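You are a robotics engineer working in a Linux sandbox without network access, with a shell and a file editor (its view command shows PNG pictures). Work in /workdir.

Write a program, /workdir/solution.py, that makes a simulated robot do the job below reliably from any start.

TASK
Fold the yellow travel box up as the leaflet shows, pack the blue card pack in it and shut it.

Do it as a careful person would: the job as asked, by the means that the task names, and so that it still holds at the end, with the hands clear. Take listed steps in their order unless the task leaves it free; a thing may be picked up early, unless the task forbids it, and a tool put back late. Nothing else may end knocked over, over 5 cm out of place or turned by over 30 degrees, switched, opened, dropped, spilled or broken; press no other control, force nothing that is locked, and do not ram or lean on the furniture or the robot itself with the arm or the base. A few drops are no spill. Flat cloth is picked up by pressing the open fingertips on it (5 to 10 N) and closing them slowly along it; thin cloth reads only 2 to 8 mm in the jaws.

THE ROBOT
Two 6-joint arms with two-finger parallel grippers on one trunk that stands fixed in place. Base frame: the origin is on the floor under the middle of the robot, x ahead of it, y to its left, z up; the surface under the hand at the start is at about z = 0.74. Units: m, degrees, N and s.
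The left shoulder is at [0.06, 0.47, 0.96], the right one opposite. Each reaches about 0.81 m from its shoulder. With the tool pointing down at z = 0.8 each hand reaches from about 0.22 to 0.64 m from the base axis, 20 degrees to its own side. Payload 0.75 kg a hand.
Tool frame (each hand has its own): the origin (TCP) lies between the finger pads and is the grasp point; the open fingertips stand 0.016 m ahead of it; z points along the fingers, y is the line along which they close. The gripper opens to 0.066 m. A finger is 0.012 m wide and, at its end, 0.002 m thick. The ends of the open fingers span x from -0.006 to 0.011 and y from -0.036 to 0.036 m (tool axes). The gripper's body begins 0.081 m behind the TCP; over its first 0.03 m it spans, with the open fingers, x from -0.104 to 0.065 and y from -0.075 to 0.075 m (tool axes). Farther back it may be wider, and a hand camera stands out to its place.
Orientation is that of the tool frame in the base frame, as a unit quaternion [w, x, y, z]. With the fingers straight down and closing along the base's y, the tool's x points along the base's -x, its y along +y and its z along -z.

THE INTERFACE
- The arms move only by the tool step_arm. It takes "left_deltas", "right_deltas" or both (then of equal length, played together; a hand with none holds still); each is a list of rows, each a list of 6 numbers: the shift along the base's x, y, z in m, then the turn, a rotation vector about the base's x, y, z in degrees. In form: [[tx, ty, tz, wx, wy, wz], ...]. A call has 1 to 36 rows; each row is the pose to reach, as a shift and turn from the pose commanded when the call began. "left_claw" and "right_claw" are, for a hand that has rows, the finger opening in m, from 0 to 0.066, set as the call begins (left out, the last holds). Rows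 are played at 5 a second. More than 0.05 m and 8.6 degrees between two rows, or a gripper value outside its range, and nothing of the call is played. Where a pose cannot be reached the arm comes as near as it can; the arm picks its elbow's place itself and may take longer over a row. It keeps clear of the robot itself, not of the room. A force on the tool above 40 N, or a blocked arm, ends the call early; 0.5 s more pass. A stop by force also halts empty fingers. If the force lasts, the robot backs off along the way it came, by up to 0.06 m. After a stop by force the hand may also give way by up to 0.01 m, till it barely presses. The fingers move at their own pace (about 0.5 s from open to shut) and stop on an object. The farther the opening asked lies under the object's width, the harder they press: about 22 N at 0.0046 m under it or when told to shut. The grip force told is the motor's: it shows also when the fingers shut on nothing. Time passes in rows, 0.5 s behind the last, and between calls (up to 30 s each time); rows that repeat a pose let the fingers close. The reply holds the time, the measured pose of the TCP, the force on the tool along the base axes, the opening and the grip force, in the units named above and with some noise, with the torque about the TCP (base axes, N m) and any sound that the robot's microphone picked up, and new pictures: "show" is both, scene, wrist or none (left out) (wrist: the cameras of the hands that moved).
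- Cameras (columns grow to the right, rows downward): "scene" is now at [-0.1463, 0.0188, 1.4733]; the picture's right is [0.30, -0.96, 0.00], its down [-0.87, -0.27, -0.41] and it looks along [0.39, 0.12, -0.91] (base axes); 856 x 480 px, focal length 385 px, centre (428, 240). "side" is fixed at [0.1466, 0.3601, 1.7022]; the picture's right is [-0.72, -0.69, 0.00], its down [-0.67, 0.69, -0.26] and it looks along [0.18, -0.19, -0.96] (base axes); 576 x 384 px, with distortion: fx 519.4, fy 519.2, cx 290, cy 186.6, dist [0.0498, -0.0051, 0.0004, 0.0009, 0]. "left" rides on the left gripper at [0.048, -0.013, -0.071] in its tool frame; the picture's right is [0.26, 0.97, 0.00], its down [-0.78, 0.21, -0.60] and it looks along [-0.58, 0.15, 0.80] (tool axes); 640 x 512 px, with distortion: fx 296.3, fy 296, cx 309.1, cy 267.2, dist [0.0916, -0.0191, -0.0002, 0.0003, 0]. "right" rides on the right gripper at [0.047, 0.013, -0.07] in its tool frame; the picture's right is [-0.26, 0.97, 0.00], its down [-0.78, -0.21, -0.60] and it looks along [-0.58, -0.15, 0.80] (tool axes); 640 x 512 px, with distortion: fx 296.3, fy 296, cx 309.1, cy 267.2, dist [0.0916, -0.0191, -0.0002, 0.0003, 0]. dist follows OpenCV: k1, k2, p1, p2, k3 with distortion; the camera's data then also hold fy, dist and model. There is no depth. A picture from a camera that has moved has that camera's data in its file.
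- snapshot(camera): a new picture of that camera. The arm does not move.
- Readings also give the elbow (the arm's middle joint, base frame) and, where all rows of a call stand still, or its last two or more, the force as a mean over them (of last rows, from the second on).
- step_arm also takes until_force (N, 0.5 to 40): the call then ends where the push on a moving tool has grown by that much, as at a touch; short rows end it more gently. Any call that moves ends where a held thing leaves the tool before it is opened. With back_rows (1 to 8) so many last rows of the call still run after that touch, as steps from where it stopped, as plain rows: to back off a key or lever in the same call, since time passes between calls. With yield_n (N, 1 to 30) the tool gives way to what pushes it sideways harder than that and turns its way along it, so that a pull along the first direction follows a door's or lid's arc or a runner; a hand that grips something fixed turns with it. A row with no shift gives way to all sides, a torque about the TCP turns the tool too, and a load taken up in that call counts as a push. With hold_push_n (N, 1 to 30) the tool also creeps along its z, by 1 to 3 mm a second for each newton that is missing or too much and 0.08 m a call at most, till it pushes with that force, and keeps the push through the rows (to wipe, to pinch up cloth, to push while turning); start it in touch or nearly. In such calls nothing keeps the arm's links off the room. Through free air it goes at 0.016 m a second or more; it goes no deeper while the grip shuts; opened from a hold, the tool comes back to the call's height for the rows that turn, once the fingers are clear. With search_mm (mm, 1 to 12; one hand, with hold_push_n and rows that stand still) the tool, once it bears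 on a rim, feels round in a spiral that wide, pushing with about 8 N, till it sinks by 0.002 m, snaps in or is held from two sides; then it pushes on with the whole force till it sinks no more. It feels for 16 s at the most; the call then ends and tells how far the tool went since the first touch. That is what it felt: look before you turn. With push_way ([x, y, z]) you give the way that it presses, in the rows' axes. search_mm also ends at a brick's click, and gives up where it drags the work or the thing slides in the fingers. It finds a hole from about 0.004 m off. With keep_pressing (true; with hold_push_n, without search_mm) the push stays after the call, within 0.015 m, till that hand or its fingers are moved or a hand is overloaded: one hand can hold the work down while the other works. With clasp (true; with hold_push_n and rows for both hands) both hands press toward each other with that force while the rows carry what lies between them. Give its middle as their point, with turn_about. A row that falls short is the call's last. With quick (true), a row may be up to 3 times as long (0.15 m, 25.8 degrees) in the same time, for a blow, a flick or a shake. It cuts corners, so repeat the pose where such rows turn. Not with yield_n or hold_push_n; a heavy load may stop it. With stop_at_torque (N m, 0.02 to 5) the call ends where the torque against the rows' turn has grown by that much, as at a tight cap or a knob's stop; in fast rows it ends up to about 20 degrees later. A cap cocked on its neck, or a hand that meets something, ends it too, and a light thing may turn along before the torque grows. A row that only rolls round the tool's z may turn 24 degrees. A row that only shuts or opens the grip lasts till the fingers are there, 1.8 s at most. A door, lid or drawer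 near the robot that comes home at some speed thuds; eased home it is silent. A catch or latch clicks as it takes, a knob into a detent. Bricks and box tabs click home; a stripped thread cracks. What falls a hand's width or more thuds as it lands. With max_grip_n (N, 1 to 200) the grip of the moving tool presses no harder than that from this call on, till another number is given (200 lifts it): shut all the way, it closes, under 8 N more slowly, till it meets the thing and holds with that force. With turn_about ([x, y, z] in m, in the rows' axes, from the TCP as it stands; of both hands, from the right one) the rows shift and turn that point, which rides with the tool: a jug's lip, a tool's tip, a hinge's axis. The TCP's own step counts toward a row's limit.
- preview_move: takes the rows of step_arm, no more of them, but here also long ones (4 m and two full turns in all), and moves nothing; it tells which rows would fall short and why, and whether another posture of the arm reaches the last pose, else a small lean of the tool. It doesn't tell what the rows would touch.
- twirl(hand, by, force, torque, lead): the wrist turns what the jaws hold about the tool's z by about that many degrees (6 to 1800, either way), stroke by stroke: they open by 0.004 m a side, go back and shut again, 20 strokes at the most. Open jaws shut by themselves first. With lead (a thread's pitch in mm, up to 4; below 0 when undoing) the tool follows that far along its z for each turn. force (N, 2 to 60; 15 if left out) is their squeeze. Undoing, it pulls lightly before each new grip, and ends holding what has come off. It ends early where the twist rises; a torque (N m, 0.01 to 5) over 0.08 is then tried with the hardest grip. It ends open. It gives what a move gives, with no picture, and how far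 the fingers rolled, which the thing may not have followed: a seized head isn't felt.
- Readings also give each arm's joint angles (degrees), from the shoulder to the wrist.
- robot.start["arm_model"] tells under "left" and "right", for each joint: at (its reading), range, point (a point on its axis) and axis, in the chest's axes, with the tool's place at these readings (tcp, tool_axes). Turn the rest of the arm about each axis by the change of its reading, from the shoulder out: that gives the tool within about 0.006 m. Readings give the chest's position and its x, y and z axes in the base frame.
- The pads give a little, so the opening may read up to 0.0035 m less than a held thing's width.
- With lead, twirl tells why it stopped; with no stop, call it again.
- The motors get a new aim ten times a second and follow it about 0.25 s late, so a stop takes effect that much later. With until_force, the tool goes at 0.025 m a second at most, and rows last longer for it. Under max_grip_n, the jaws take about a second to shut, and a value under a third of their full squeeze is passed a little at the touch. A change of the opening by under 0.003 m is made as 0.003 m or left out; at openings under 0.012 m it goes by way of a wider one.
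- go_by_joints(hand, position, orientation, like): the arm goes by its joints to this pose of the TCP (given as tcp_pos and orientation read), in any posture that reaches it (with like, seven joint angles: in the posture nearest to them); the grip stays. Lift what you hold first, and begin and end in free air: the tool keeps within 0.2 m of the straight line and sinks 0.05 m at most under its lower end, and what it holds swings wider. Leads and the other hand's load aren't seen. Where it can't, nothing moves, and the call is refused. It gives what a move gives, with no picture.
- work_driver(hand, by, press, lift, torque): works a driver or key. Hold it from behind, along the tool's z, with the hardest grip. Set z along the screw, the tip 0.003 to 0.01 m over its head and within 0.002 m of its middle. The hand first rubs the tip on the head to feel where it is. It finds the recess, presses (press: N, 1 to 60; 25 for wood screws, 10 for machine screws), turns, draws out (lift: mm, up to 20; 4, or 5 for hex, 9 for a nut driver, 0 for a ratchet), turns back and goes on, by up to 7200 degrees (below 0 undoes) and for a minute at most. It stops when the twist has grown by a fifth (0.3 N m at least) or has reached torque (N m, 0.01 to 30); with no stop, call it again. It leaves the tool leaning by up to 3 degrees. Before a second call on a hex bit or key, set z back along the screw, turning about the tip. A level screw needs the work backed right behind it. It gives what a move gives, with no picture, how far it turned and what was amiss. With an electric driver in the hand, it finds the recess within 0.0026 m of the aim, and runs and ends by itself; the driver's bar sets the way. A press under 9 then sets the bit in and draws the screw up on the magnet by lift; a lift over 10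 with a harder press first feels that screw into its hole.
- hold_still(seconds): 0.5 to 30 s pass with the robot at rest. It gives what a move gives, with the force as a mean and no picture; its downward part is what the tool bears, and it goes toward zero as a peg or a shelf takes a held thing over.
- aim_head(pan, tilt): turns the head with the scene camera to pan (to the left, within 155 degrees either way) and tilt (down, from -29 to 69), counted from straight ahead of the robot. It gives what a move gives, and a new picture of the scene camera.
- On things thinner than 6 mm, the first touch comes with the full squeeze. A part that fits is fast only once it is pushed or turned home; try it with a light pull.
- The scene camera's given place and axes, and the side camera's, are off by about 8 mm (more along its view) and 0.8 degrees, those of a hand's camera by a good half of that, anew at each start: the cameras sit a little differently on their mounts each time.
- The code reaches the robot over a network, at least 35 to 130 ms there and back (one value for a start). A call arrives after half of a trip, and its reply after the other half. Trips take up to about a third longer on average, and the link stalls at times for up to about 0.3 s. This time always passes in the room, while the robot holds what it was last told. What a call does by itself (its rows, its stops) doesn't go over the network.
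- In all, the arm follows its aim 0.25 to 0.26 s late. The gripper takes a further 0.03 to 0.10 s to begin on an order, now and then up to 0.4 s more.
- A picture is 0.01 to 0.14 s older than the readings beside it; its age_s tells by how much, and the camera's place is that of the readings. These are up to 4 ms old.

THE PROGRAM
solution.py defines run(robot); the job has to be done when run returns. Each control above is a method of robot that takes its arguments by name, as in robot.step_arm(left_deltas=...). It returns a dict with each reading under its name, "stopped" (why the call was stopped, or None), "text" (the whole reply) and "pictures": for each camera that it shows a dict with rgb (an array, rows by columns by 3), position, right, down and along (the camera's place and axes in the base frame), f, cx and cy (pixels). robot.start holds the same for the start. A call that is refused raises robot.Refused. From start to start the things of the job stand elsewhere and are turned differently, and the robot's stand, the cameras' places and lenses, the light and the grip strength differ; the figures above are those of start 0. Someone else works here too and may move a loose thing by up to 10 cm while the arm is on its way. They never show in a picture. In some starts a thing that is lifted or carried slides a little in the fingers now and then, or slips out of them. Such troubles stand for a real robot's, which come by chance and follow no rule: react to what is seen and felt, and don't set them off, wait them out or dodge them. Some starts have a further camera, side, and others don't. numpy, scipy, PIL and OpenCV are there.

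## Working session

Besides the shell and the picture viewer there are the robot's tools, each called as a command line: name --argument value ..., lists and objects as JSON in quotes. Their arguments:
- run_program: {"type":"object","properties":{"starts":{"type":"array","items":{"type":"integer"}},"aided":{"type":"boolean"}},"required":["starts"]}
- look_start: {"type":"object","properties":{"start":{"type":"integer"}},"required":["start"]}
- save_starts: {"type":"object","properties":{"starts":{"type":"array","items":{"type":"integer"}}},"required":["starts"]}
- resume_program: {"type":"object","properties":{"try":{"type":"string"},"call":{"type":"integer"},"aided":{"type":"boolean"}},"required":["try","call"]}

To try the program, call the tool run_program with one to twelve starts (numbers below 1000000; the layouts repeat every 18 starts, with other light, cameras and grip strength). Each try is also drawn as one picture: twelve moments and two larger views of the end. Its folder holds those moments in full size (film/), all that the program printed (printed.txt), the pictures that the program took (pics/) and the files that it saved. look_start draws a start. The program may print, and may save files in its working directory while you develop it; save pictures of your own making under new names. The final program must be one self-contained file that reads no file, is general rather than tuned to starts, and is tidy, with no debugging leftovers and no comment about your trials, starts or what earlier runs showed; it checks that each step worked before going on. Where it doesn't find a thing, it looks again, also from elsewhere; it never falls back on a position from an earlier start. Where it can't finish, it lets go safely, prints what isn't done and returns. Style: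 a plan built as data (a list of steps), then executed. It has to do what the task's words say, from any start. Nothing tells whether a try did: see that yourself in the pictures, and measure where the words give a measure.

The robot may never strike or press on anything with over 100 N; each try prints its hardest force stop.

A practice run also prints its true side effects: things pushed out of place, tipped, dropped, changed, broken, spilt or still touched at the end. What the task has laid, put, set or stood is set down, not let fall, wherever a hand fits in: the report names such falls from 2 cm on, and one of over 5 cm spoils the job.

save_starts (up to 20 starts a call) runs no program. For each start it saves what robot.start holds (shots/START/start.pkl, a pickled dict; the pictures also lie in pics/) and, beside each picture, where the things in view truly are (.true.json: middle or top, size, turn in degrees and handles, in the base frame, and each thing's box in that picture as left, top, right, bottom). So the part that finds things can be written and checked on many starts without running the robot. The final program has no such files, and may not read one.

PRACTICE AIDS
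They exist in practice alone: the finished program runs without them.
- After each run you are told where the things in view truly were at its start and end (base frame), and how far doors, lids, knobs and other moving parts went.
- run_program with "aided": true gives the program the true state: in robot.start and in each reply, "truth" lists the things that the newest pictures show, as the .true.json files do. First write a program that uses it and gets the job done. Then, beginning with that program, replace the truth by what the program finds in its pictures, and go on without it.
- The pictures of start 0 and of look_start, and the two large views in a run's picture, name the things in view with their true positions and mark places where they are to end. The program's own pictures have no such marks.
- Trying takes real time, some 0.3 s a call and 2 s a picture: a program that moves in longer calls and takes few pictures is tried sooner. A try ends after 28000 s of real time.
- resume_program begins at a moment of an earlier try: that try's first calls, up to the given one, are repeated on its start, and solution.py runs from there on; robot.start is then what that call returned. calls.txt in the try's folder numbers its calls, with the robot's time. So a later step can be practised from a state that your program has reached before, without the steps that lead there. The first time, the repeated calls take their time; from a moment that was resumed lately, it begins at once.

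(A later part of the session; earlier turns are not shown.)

```bash
cd /workdir && ls -la . src dev runs && cat src/10_geometry.py src/20_box.py
```

```text
.:
total 80
drwxr-xr-x  8 agent agent  4096 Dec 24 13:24 .
drwxr-xr-x 22 root  root   4096 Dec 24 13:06 ..
drwxr-xr-x  3 agent agent  4096 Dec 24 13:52 dev
-rw-r--r--  1 agent agent  1206 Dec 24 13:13 geo.py
drwxr-xr-x  2 agent agent  4096 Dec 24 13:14 pics
drwxr-xr-x 17 agent agent  4096 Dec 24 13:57 runs
drwxr-xr-x 39 agent agent  4096 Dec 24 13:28 shots
-rw-r--r--  1 agent agent 40164 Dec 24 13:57 solution.py
drwxr-xr-x  2 agent agent  4096 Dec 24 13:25 src
drwxr-xr-x  3 agent agent  4096 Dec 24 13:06 start0

dev:
total 268
drwxr-xr-x 3 agent agent   4096 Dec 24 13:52 .
drwxr-xr-x 8 agent agent   4096 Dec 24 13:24 ..
drwxr-xr-x 2 agent agent   4096 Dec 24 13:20 __pycache__
-rw-r--r-- 1 agent agent    347 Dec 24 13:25 build.py
-rw-r--r-- 1 agent agent 113893 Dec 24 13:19 cal.pkl
-rw-r--r-- 1 agent agent  38489 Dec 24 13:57 core.py
-rw-r--r-- 1 agent agent    784 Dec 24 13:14 e1.py
-rw-r--r-- 1 agent agent   1346 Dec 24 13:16 e2.py
-rw-r--r-- 1 agent agent   1505 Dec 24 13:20 e3.py
-rw-r--r-- 1 agent agent   1001 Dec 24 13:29 e4.py
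-rw-r--r-- 1 agent agent    967 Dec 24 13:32 e5.py
-rw-r--r-- 1 agent agent   1750 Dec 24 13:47 e6.py
-rw-r--r-- 1 agent agent   1851 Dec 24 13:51 e7.py
-rw-r--r-- 1 agent agent   1674 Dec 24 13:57 e8.py
-rw-r--r-- 1 agent agent   2153 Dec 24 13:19 errfit.py
-rw-r--r-- 1 agent agent   4234 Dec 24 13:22 fingfit.py
-rw-r--r-- 1 agent agent   4540 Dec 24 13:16 flatfit.py
-rw-r--r-- 1 agent agent   1116 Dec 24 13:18 fv.py
-rw-r--r-- 1 agent agent   5851 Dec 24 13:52 harness.py
-rw-r--r-- 1 agent agent   2741 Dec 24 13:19 kin.py
-rw-r--r-- 1 agent agent   1955 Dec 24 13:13 lib0.py
-rw-r--r-- 1 agent agent   1186 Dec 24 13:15 ortho.py
-rw-r--r-- 1 agent agent   1691 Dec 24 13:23 playfit.py
-rw-r--r-- 1 agent agent   1096 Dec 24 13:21 plot.py
-rw-r--r-- 1 agent agent    915 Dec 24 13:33 stiff.py
-rw-r--r-- 1 agent agent    793 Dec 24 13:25 t1.py
-rw-r--r-- 1 agent agent   1110 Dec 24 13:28 t2.py
-rw-r--r-- 1 agent agent    726 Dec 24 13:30 t3.py

runs:
total 68
drwxr-xr-x 17 agent agent 4096 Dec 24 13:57 .
drwxr-xr-x  8 agent agent 4096 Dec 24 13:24 ..
drwxr-xr-x  4 agent agent 4096 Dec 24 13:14 002_start12
drwxr-xr-x  4 agent agent 4096 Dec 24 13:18 003_start27
drwxr-xr-x  4 agent agent 4096 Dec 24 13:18 003_start9
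drwxr-xr-x  4 agent agent 4096 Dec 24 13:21 004_start15
drwxr-xr-x  4 agent agent 4096 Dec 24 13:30 006_start9
drwxr-xr-x  4 agent agent 4096 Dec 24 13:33 007_start13
drwxr-xr-x  4 agent agent 4096 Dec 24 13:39 008_start13
drwxr-xr-x  4 agent agent 4096 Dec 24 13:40 009_start13
drwxr-xr-x  4 agent agent 4096 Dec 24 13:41 010_start13
drwxr-xr-x  4 agent agent 4096 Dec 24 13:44 011_start13
drwxr-xr-x  4 agent agent 4096 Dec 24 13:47 012_start13
drwxr-xr-x  4 agent agent 4096 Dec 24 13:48 013_start13
drwxr-xr-x  4 agent agent 4096 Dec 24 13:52 014_start10
drwxr-xr-x  4 agent agent 4096 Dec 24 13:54 015_start10
drwxr-xr-x  4 agent agent 4096 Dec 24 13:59 016_start10

src:
total 48
drwxr-xr-x 2 agent agent  4096 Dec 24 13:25 .
drwxr-xr-x 8 agent agent  4096 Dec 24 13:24 ..
-rw-r--r-- 1 agent agent  5527 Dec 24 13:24 10_geometry.py
-rw-r--r-- 1 agent agent  4819 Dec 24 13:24 20_box.py
-rw-r--r-- 1 agent agent 15612 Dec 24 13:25 30_vision.py
-rw-r--r-- 1 agent agent  6679 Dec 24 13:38 40_motion.py
"""Folds the yellow travel box as the leaflet shows, packs the blue card pack and shuts the lid."""
from dataclasses import dataclass, field

import cv2
import numpy as np
from scipy.ndimage import map_coordinates
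from scipy.spatial import ConvexHull
from scipy.spatial.transform import Rotation

MM = 0.001
DEG = np.pi / 180
HANDS = ("left", "right")
SIDE = {"left": 1, "right": -1}
TABLE_Z = 0.74
X, Y, Z = np.eye(3)


class Failed(Exception):
    """A step could not be done."""


# ---------------------------------------------------------------- geometry

def turn(vector):
    """Rotation matrix of a rotation vector (radians)."""
    x, y, z = vector
    angle = np.sqrt(x * x + y * y + z * z)
    if angle < 1e-12:
        return np.eye(3)
    k = np.array([[0, -z, y], [z, 0, -x], [-y, x, 0]]) / angle
    return np.eye(3) + np.sin(angle) * k + (1 - np.cos(angle)) * k @ k


def rotvec(matrix):
    return Rotation.from_matrix(matrix).as_rotvec()


def unit(vector):
    vector = np.asarray(vector, float)
    return vector / np.linalg.norm(vector, axis=-1, keepdims=True)


class Pose:
    """A rigid transform; `a @ b` chains two of them and `a(points)` maps points."""

    def __init__(self, p=(0, 0, 0), R=np.eye(3)):
        self.p, self.R = np.array(p, float), np.array(R, float)

    def __matmul__(self, other):
        return Pose(self.R @ other.p + self.p, self.R @ other.R)

    def __call__(self, points):
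        return np.asarray(points) @ self.R.T + self.p

    def inverse(self):
        return Pose(-self.R.T @ self.p, self.R.T)

    def toward(self, other, share):
        return Pose(self.p + share * (other.p - self.p), turn(share * rotvec(other.R @ self.R.T)) @ self.R)

    def gap(self, other):
        return np.linalg.norm(other.p - self.p), np.linalg.norm(rotvec(other.R @ self.R.T))


def about(point, vector):
    """The turn by a rotation vector about a point."""
    R = turn(vector)
    return Pose(point - R @ point, R)


class Kinematics:
    """One arm's six joints, from the model that the robot gives."""
    JOINTS = [0, 1, 3, 4, 5, 6]

    def __init__(self, start, hand):
        model = start["arm_model"][hand]
        chest = Pose(start["chest position"], np.array(start["chest axes"]).T)
        self.zero = np.array(model["at"])[self.JOINTS] * DEG
        self.range = np.array(model["range"])[self.JOINTS] * DEG
        self.points = chest(np.array(model["point"])[self.JOINTS])
        self.axes = unit(np.array(model["axis"])[self.JOINTS] @ chest.R.T)
        self.tool = chest @ Pose(model["tcp"], turn(rotvec(np.array(model["tool_axes"]).T)))

    def forward(self, q):
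        """The tool's pose, and each joint's axis and a point on it."""
        link, axes, points = Pose(), [], []
        for axis, point, angle in zip(self.axes, self.points, q - self.zero):
            axes.append(link.R @ axis)
            points.append(link(point))
            link = link @ about(point, axis * angle)
        return link @ self.tool, np.array(axes), np.array(points)

    def pose(self, q):
        return self.forward(q)[0]

    def solve(self, goal, q):
        """The joint angles nearest to q that give the pose, and how far they miss it."""
        q = np.array(q, float)
        for _ in range(40):
            pose, axes, points = self.forward(q)
            miss = np.r_[goal.p - pose.p, 0.2 * rotvec(goal.R @ pose.R.T)]
            if np.abs(miss).max() < 1e-5:
                break
            J = np.vstack([np.cross(axes, pose.p - points).T, 0.2 * axes.T])
            step = np.linalg.solve(J.T @ J + 1e-5 * np.eye(6), J.T @ miss)
            q = np.clip(q + step * min(1, 0.3 / np.abs(step).max()), *self.range.T)
        return q, np.linalg.norm(miss)

    def gravity(self, q):
        """Roughly the torque of the arm's weight on each joint (N m)."""
        pose, axes, points = self.forward(q)
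        masses = [(1, 0.8, (points[1] + points[2]) / 2), (2, 0.35, 0.7 * points[2] + 0.3 * points[4]),
                  (3, 0.4, 0.25 * points[2] + 0.75 * points[4]), (4, 0.1, points[4]),
                  (5, 0.65, pose([-0.015, 0, -0.1]))]
        torque = np.zeros(6)
        for link, mass, place in masses:
            arms = np.cross(place - points[:link + 1], -9.81 * mass * Z)
            torque[:link + 1] += (axes[:link + 1] * arms).sum(1)
        return torque


# The gripper, in its tool frame.
TIP_Z = 16 * MM
TIP_X = 3.7 * MM
WIDE_OPEN = 0.066


def finger_corner(back, side, face, sign, width):
    """A corner of a finger's section `back` from its tip: side -1/+1 along x, face 0 inner, 1 outer."""
    x = -1.5 * MM - 0.34 * back if side < 0 else 8.9 * MM + 0.19 * back
    return np.array([x, sign * (width / 2 + (0.46 if face else 0.09) * back), TIP_Z - back])


def block(xs, ys, zs):
    return np.array([[x, y, z] for x in xs for y in ys for z in zs]) * MM


def gripper_parts(width):
    """Corners of the convex parts of a hand."""
    parts = []
    for sign in (1, -1):
        inner = sign * (width / 2 / MM + np.array([5, 26]))
        parts.append(np.array([finger_corner(back, side, face, sign, width)
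                               for back in (0, 48 * MM) for side in (-1, 1) for face in (0, 1)]))
        parts.append(np.vstack([parts[-1][4:], block((-22, 33), inner, (-42, -52)), block((-20, 20), inner, (-70,))]))
    return parts + [block((-28, 25), (-75, 75), (-100, -70)), block((-35, 35), (-38, 38), (-200, -100)),
                    block((-104, -28), (-24, 24), (-132, -86)), block((25, 66), (-26, 26), (-90, -64))]


# ---------------------------------------------------------------- the box
# Its frame: origin in the middle of the floor, u toward the lid, v to the left, w up. Outlines are in mm.

CARD = 1.6 * MM


@dataclass
class Panel:
    parent: str
    pivot: np.ndarray
    axis: np.ndarray
    outline: np.ndarray


def make_panels():
    def mirrored(half):
        return half + [(u, -v) for u, v in half[::-1]]

    def panel(parent, pivot, axis, outline):
        return Panel(parent, np.array([*pivot, 0]) * MM, axis, np.array(outline, float) * MM)

    ear = [(57.5, 88.4), (57.5, 135.5), (61, 139), (86.5, 139), (100, 114), (101.5, 88.4)]
    panels = {
        "floor": panel(None, (0, 0), Z, mirrored([(-56, 90.6), (56, 90.6)])),
        "front": panel("floor", (-56, 0), Y, mirrored(
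            [(-92, 1.5), (-93.5, 5.5), (-97.5, 9.5), (-103, 11), (-103, 88.4), (-56, 88.4)])),
        "back": panel("floor", (56, 0), -Y, mirrored([(56, 88.4), (103, 88.4), (103, 82.8)])),
        "lid": panel("back", (103, 0), -Y, mirrored([(103, 82.8), (212.7, 82.8), (212.7, 77)])),
        "tuck": panel("lid", (212.7, 0), -Y, mirrored([(212.7, 77), (235, 77), (245, 74), (252, 67), (254.7, 57)])),
    }
    for hand, sign in SIDE.items():
        for name, parent, hinge, outline in [
            ("front ear", "front", 88.4, [(-u, v) for u, v in ear]),
            ("back ear", "back", 88.4, ear),
            ("outer", "floor", 90.6, [(-55.3, 90.6), (-55.3, 137.8), (55.3, 137.8), (55.3, 90.6)]),
            ("top", hand + " outer", 137.8, [(-54.5, 137.8), (-54.5, 142.6), (54.5, 142.6), (54.5, 137.8)]),
            ("inner", hand + " top", 142.6, [(-54.3, 142.6), (-51.5, 188), (51.5, 188), (54.3, 142.6)]),
            ("wing", "lid", 82.8, [(104.5, 82.8), (107, 92), (115.5, 102), (130, 112.5), (155, 120.5),
                                   (196.5, 120.5), (209.5, 82.8)]),
        ]:
            panels[f"{hand} {name}"] = panel(parent, (0, sign * hinge), sign * X, [(u, sign * v) for u, v in outline])
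    return panels


PANELS = make_panels()
NAMES = list(PANELS)
CREASES = NAMES[1:]
SLOTS = [np.array([(a * 18, b * 83), (a * 42, b * 83), (a * 42, b * 87), (a * 18, b * 87)]) * MM
         for a in (1, -1) for b in (1, -1)]


def carried_by(name):
    """The creases that move a panel."""
    return [] if name == "floor" else [name] + carried_by(PANELS[name].parent)


def fold(frame, angles):
    """Each panel's pose, for the box's frame and its creases' angles."""
    poses = {"floor": frame}
    for name in CREASES:
        panel = PANELS[name]
        poses[name] = poses[panel.parent] @ about(panel.pivot, panel.axis * angles.get(name, 0))
    return poses


class Blank:
    """The flat blank as a map of panels, and points along the panels' rims."""
    CELL = 0.25 * MM
    CORNER = np.array([-110, -200]) * MM

    def __init__(self):
        self.map = np.full((1600, 1500), -1, np.int32)
        loops = [(k, PANELS[name].outline) for k, name in enumerate(NAMES)] + [(-1, slot) for slot in SLOTS]
        for label, loop in loops:
            cv2.fillPoly(self.map, [np.int32(np.round((loop - self.CORNER) / self.CELL))], label)
        rims = []
        for label, loop in loops:
            for a, b in zip(loop, np.roll(loop, -1, 0)):
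                count = int(np.linalg.norm(b - a) / (3 * MM))
                normal = unit([b[1] - a[1], a[0] - b[0]])
                for share in (np.arange(count) + 0.5) / max(count, 1):
                    point = a + share * (b - a)
                    out = normal if self.label(point - 0.6 * MM * normal) == max(label, 0) else -normal
                    beyond = self.label(point + 0.6 * MM * out)
                    if beyond < max(label, 0):
                        rims.append((max(label, 0), beyond, *point, 0, *out, 0))
        rims = np.array(rims)
        self.panel, self.hinged = rims[:, 0].astype(int), rims[:, 1] >= 0
        self.point, self.normal = rims[:, 2:5], rims[:, 5:]

    def label(self, points):
        cells = np.nan_to_num((np.asarray(points)[..., :2] - self.CORNER) / self.CELL + 0.5)
        cells = np.clip(cells, 0, [1499, 1599]).astype(int)
        return self.map[cells[..., 1], cells[..., 0]]

    def cast(self, poses, origin, rays):
        """The first panel that each ray meets (-1 for none), and how far off."""
        label, reach = np.full(rays.shape[:-1], -1), np.full(rays.shape[:-1], np.inf)
        for k, name in enumerate(NAMES):
            start, way = poses[name].inverse()(origin), rays @ poses[name].R
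            length = -start[2] / np.where(np.abs(way[..., 2]) < 1e-9, 1e-9, way[..., 2])
            hit = (length > 0) & (length < reach) & (self.label(start + length[..., None] * way) == k)
            label[hit], reach[hit] = k, length[hit]
        return label, reach


BLANK = Blank()
```

```bash
cd /workdir && cat src/30_vision.py
```

```text
# ---------------------------------------------------------------- seeing

class View:
    """One picture with its lens, and the readings of the arms when it was taken."""

    def __init__(self, camera, picture, joints, widths):
        self.camera, self.joints, self.widths = camera, joints, widths
        self.rgb = picture["rgb"]
        self.focal = np.array([picture["f"], picture.get("fy", picture["f"])])
        self.centre = np.array([picture["cx"], picture["cy"]])
        self.dist = np.array(picture.get("dist", np.zeros(5)), float)
        axes = np.array([picture["right"], picture["down"], picture["along"]]).T
        self.stated = Pose(picture["position"], turn(rotvec(axes)))
        smooth = cv2.GaussianBlur(self.rgb.astype(np.float32), (0, 0), 0.7)
        red, green, blue = np.moveaxis(smooth, -1, 0)
        self.bright = smooth.max(-1)
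        self.light = np.log(red + green + 20)
        self.yellow = (green - blue) / (green + blue + 10)
        self.blue = (blue - red) / (blue + red + 10)

    def project(self, pose, points):
        local = pose.inverse()(points)
        flat = local[..., :2] / np.maximum(local[..., 2:], 1e-3)
        square = np.minimum((flat ** 2).sum(-1, keepdims=True), 3)
        return flat * (1 + self.dist[0] * square + self.dist[1] * square ** 2) * self.focal + self.centre

    def rays(self, pose, pixels):
        bent = (np.asarray(pixels) - self.centre) / self.focal
        flat = bent
        for _ in range(5):
            square = np.minimum((flat ** 2).sum(-1, keepdims=True), 3)
            flat = bent / (1 + self.dist[0] * square + self.dist[1] * square ** 2)
        return unit(np.concatenate([flat, np.ones_like(flat[..., :1])], -1) @ pose.R.T)

    def inside(self, pixels, margin=3):
        return ((pixels > margin) & (pixels < np.array(self.rgb.shape[1::-1]) - 1 - margin)).all(-1)

    def across(self, pose, points, tangents):
        """Where lines show: pixels, the picture's normals, and the pixels that they move per metre."""
        pixels = self.project(pose, points)
        slopes = np.stack([self.project(pose, points + 1e-5 * axis) - pixels for axis in (X, Y, Z)], -1) / 1e-5
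        along = np.einsum("nij,nj->ni", slopes, tangents)
        normals = unit(along[:, ::-1] * [1, -1] + 1e-9)
        return pixels, normals, np.einsum("ni,nij->nj", normals, slopes)


def sample(image, pixels):
    return map_coordinates(image, [pixels[..., 1], pixels[..., 0]], order=1, mode="nearest")


def find_steps(profiles, reach, usable=True):
    """The strongest fall in each profile (half-pixel samples, centred): its offset in pixels and its size."""
    falls = (profiles[:, :-6] - profiles[:, 6:]) * usable
    offsets = (np.arange(falls.shape[1]) - (falls.shape[1] - 1) / 2) / 2
    best = (falls * (np.abs(offsets) <= reach[:, None]) / (1 + (offsets / reach[:, None]) ** 2 / 2)).argmax(1)
    rows = np.arange(len(best))
    window = profiles[rows[:, None], best[:, None] + np.arange(7)]
    share = np.clip((window - window[:, -1:]) / (window[:, :1] - window[:, -1:] + 1e-9), 0, 1)
    return offsets[best] + (share.sum(1) - 3.5) / 2, falls[rows, best]


def blocked(hulls, origin, rays):
    """Which rays meet one of the convex bodies, each given by its planes."""
    hit = np.zeros(rays.shape[:-1], bool)
    for planes in hulls:
        room, speed = -(planes[:, :3] @ origin + planes[:, 3]), rays @ planes[:, :3].T
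        length = room / np.where(np.abs(speed) < 1e-9, 1e-9, speed)
        enter = np.where(speed < 0, length, 0).max(-1)
        hit |= (enter < np.where(speed >= 0, length, np.inf).min(-1)) & (enter > 0)
    return hit


def hull(corners, margin):
    return ConvexHull(corners).equations - [0, 0, 0, margin]


class Belief:
    """What is known of the box and of the robot's own errors, kept as an extended Kalman filter."""
    OFFSETS = {"left": slice(0, 6), "right": slice(6, 12)}
    MOUNT = {"left": slice(12, 18), "right": slice(18, 24), "scene": slice(24, 30)}
    BOX = slice(30, 36)
    ANGLES = slice(36, 36 + len(CREASES))
    SLOP = slice(ANGLES.stop, ANGLES.stop + 6)

    def __init__(self, kinematics):
        self.kinematics = kinematics
        self.x = np.zeros(self.SLOP.stop)
        self.x[self.BOX][2] = TABLE_Z + CARD / 2
        spread = np.zeros_like(self.x)
        for hand in HANDS:
            spread[self.OFFSETS[hand]] = np.array([1, 1, 1, 2.5, 2.5, 2.5]) * DEG
            spread[self.MOUNT[hand]] = [5 * MM] * 3 + [0.4 * DEG] * 3
        spread[self.MOUNT["scene"]] = [8 * MM, 8 * MM, 12 * MM] + [0.8 * DEG] * 3
        spread[self.BOX] = [0, 0, 1 * MM, 0, 0, 0]
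        self.P = np.diag(spread ** 2 + 1e-12)

    def frame(self):
        x = self.x[self.BOX]
        return Pose(x[:3], turn([x[3], x[4], 0]) @ turn(x[5] * Z))

    def angles(self):
        return dict(zip(CREASES, self.x[self.ANGLES]))

    def poses(self):
        return fold(self.frame(), self.angles())

    def angle(self, name):
        """A crease's angle and its uncertainty, in degrees."""
        k = self.ANGLES.start + CREASES.index(name)
        return self.x[k] / DEG, np.sqrt(self.P[k, k]) / DEG

    def forget(self, k, value, spread):
        self.x[k] = value
        self.P[k, :] = self.P[:, k] = 0
        self.P[k, k] = spread ** 2 + 1e-12

    def expect(self, name, degrees, spread):
        self.forget(self.ANGLES.start + CREASES.index(name), degrees * DEG, spread * DEG)

    def place(self, x, y, yaw, spread, turned):
        for k, value, doubt in ((0, x, spread), (1, y, spread), (5, yaw, turned)):
            self.forget(self.BOX.start + k, value, doubt)

    def doubt(self, spread, turned):
        """The box may have slid and turned by so much."""
        for k, doubt in ((0, spread), (1, spread), (5, turned)):
            self.P[self.BOX.start + k, self.BOX.start + k] += doubt ** 2

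    def tool(self, hand, joints):
        return self.kinematics[hand].pose(joints + self.x[self.OFFSETS[hand]])

    def camera(self, view):
        """The camera's true pose, and the screw (spin, shift at the origin) by which each state moves it."""
        screws, pose = np.zeros((len(self.x), 6)), view.stated
        if view.camera in HANDS:
            arm, joints = self.kinematics[view.camera], view.joints[view.camera]
            tool, axes, points = arm.forward(joints + self.x[self.OFFSETS[view.camera]])
            pose = tool @ arm.pose(joints).inverse() @ pose
            screws[self.OFFSETS[view.camera]] = np.hstack([axes, np.cross(points, axes)])
        for part in (self.MOUNT[view.camera], self.SLOP):
            pose = pose @ Pose(self.x[part][:3], turn(self.x[part][3:]))
            screws[part] = np.block([[np.zeros((3, 3)), pose.R.T], [pose.R.T, np.cross(pose.p, pose.R.T)]])
        return pose, screws

    def robot_hulls(self, view):
        hulls = []
        for hand in HANDS:
            joints = view.joints[hand] + self.x[self.OFFSETS[hand]]
            tool, _, points = self.kinematics[hand].forward(joints)
            parts = gripper_parts(view.widths[hand])
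            if hand == view.camera:
                hulls += [hull(tool(part), 1 * MM) for part in parts[:4]]
                continue
            hulls += [hull(tool(part), 5 * MM) for part in parts]
            cube = block((-40, 40), (-40, 40), (-40, 40))
            hulls += [hull(np.vstack([cube + points[a], cube + points[b]]), 0) for a, b in ((1, 2), (2, 4))]
        if view.camera == "scene":
            hulls.append(hull(block((-300, 175), (-620, 620), (815, 835)), 3 * MM))
        return hulls

    def search(self, view, pixels, normals, J, P, scale):
        """Pixels along each normal, as far out as the edge may lie."""
        spread = np.sqrt(np.maximum(((J @ P) * J).sum(1), 0))
        reach = np.clip(scale * spread + 2, 2, 40)
        span = np.ceil(reach.max()) + 2
        return pixels[:, None] + normals[:, None] * np.arange(-span, span + 0.1, 0.5)[:, None], reach

    def box_edges(self, view, P, scale):
        """How far the box's edges show from where they are expected, and how that hangs on the state."""
        camera, screws = self.camera(view)
        poses = self.poses()
        R = np.array([poses[name].R for name in NAMES])[BLANK.panel]
        origins = np.array([poses[name].p for name in NAMES])[BLANK.panel]
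        points = np.einsum("nij,nj->ni", R, BLANK.point) + origins
        outward, up = np.einsum("nij,nj->ni", R, BLANK.normal), R[:, :, 2]
        sight = unit(camera.p - points)
        facing, edge_on = (sight * up).sum(1), (sight * outward).sum(1)
        points = points + up * (-np.sign(facing * edge_on) * CARD / 2 * ~BLANK.hinged)[:, None]
        pixels, normals, pull = view.across(camera, points, np.cross(up, outward))
        flip = np.sign((pull * outward).sum(1))[:, None]
        normals, pull = normals * flip, pull * flip
        keep = np.flatnonzero(view.inside(pixels, 6) & (camera.inverse()(points)[:, 2] > 0.03))
        rays = view.rays(camera, pixels[keep, None] + normals[keep, None] * np.array([-4, -2.5, 2.5, 4])[:, None])
        label, reach = BLANK.cast(poses, camera.p, rays)
        own = BLANK.panel[keep, None]
        far = np.linalg.norm(points[keep] - camera.p, axis=1)
        clear = (label[:, :2] == own).all(1) & (label[:, 2] == label[:, 3]) & (label[:, 2] != own[:, 0])
        clear &= ~blocked(self.robot_hulls(view), camera.p, rays[:, [0, 3]]).any(1)
        bare = label[:, 2] < 0
        behind = np.array([poses[name].R[:, 2] for name in NAMES])[label[:, 2]]
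        creased = BLANK.hinged[keep] & (np.abs((behind * up[keep]).sum(1)) < 0.85)
        clear &= bare | creased | (~BLANK.hinged[keep] & (reach[:, 2] > far + 6 * MM))
        keep, bare = keep[clear], bare[clear]
        if not len(keep):
            return np.zeros((0, len(self.x))), np.zeros(0), np.zeros(0), keep, pixels[keep]
        points, pixels, normals, pull = points[keep], pixels[keep], normals[keep], pull[keep]

        J = -np.hstack([np.cross(points, pull), pull]) @ screws.T
        J[:, self.BOX] = np.hstack([pull, np.cross(points - poses["floor"].p, pull)])
        for k, name in enumerate(CREASES):
            moved = np.isin(BLANK.panel[keep], [j for j, other in enumerate(NAMES) if name in carried_by(other)])
            axis, pivot = poses[name].R @ PANELS[name].axis, poses[name](PANELS[name].pivot)
            J[:, self.ANGLES.start + k] = moved * (np.cross(axis, points - pivot) * pull).sum(1)

        line, reach = self.search(view, pixels, normals, J, P, scale)
        yellow, light, bright = (sample(image, line) for image in (view.yellow, view.light, view.bright))
        seen = view.inside(line, 1)
        card = seen[:, :-6] & seen[:, 6:] & (yellow[:, :-6] > 0.3)
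        miss, fall = find_steps(yellow, reach, card & (bright[:, 6:] > 25))
        found = fall > 0.13
        if not bare.all():
            both = card & (yellow[:, 6:] > 0.3)
            darker, down = find_steps(light, reach, both)
            lighter, rise = find_steps(-light, reach, both)
            miss = np.where(bare, miss, np.where(down > rise, darker, lighter))
            found = np.where(bare, found, np.maximum(down, rise) > 0.07)
        noise = np.where(bare, 1.0, 2.0)
        return J[found], miss[found], noise[found], keep[found], (pixels + normals * miss[:, None])[found]

    def finger_edges(self, view, P, scale):
        """The same for the outline of the camera's own open fingers."""
        camera, screws = self.camera(view)
        tool = self.tool(view.camera, view.joints[view.camera])
        width, lines = view.widths[view.camera], []
        for sign in (1, -1):
            ends = [[finger_corner(back, side, face, sign, width) for back in (1 * MM, 36 * MM)]
                    for side, face in ((-1, 0), (1, 1))]
            ends.append([finger_corner(0, side, 0, sign, width) for side in (-1, 1)])
            middle = finger_corner(20 * MM, 1, 0, sign, width)
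            for (a, b), count in zip(ends, (18, 18, 8)):
                lines += [(a + share * (b - a), b - a, middle) for share in np.linspace(0.1, 0.9, count)]
        points, tangents, middles = np.moveaxis(np.array(lines), 1, 0)
        points = tool(points)
        pixels, normals, pull = view.across(camera, points, unit(tangents) @ tool.R.T)
        flip = np.sign(((pixels - view.project(camera, tool(middles))) * normals).sum(1))[:, None]
        normals, pull = normals * flip, pull * flip
        J = np.zeros((len(points), len(self.x)))
        mount = self.MOUNT[view.camera]
        J[:, mount] = -np.hstack([np.cross(points, pull), pull]) @ screws[mount].T
        line, reach = self.search(view, pixels, normals, J, P, scale)
        bright = sample(view.bright, line)
        miss, rise = find_steps(-bright, reach, bright[:, :-6] < 90)
        found = rise > 22
        return (J[found], miss[found], np.full(found.sum(), 0.7), np.flatnonzero(found),
                (pixels + normals * miss[:, None])[found])

    def fit(self, view, edges):
        """Takes in one picture. Returns which of the edge points were found where they are now expected."""
        slop = [0.6 * MM] * 3 + [0.15 * DEG] * 3 if view.camera in HANDS else [0.1 * MM] * 3 + [0.01 * DEG] * 3
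        for k, spread in zip(range(self.SLOP.start, self.SLOP.stop), slop):
            self.forget(k, 0, spread)
        start, prior = self.x.copy(), self.P
        P = prior
        for narrow in (1, 0.6, 0.35, 0.2, 0.1, 0.03, 0, 0):
            J, miss, noise, which, pixels = edges(view, narrow ** 2 * prior + P * (narrow < 1), 2.5)
            target = miss + J @ (self.x - start)
            width = noise + narrow * np.sqrt(np.maximum(((J @ prior) * J).sum(1), 0))
            left = miss
            for _ in range(6):
                weight = 1 / (1 + (left / width) ** 2) ** 2 / (8 * noise ** 2)
                P = np.linalg.solve(np.eye(len(start)) + prior @ J.T @ (J * weight[:, None]), prior)
                step = P @ J.T @ (weight * target)
                left = target - J @ step
                width = np.maximum(noise, 0.8 * width)
            self.x = start + step
        self.P = (P + P.T) / 2
        agree = np.abs(left) < 1.5 * noise
        view.matched = pixels[agree]
        return which[agree]


def table_map(view, pose, height, cell):
    """The picture's pixel for each cell of a level grid, and the grid."""
    xs, ys = np.meshgrid(np.arange(-0.1, 1.0, cell), np.arange(-0.7, 0.8, cell), indexing="ij")
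    grid = np.stack([xs, ys, np.full_like(xs, height)], -1)
    pixels = view.project(pose, grid)
    return pixels, grid, view.inside(pixels) & (pose.inverse()(grid)[..., 2] > 0.05)


def find_blank(belief, view):
    """The flat blank's place and heading, and how well its shape fits there (up to 1)."""
    cell = 4 * MM
    pixels, grid, seen = table_map(view, belief.camera(view)[0], TABLE_Z, cell)
    bright = sample(view.bright, pixels)
    lit = seen & (bright > 0.45 * np.percentile(bright[seen], 90))
    evidence = (lit * np.clip((sample(view.yellow, pixels) - 0.33) / 0.08, -1, 1)).astype(np.float32)
    near = np.stack(np.meshgrid(*[np.arange(-72, 73) * cell] * 2, indexing="ij"), -1)
    best = (-np.inf,)
    for yaw in np.arange(-180, 180, 3) * DEG:
        shape = (BLANK.label(near @ turn(yaw * Z)[:2, :2]) >= 0).astype(np.float32)
        rim = cv2.dilate(shape, np.ones((9, 9))) - shape
        score = cv2.filter2D(evidence, -1, shape - rim, borderType=cv2.BORDER_CONSTANT) / (shape + rim).sum()
        at = np.unravel_index(score.argmax(), score.shape)
        best = max(best, (score[at], *grid[at][:2], yaw))
    return best
```

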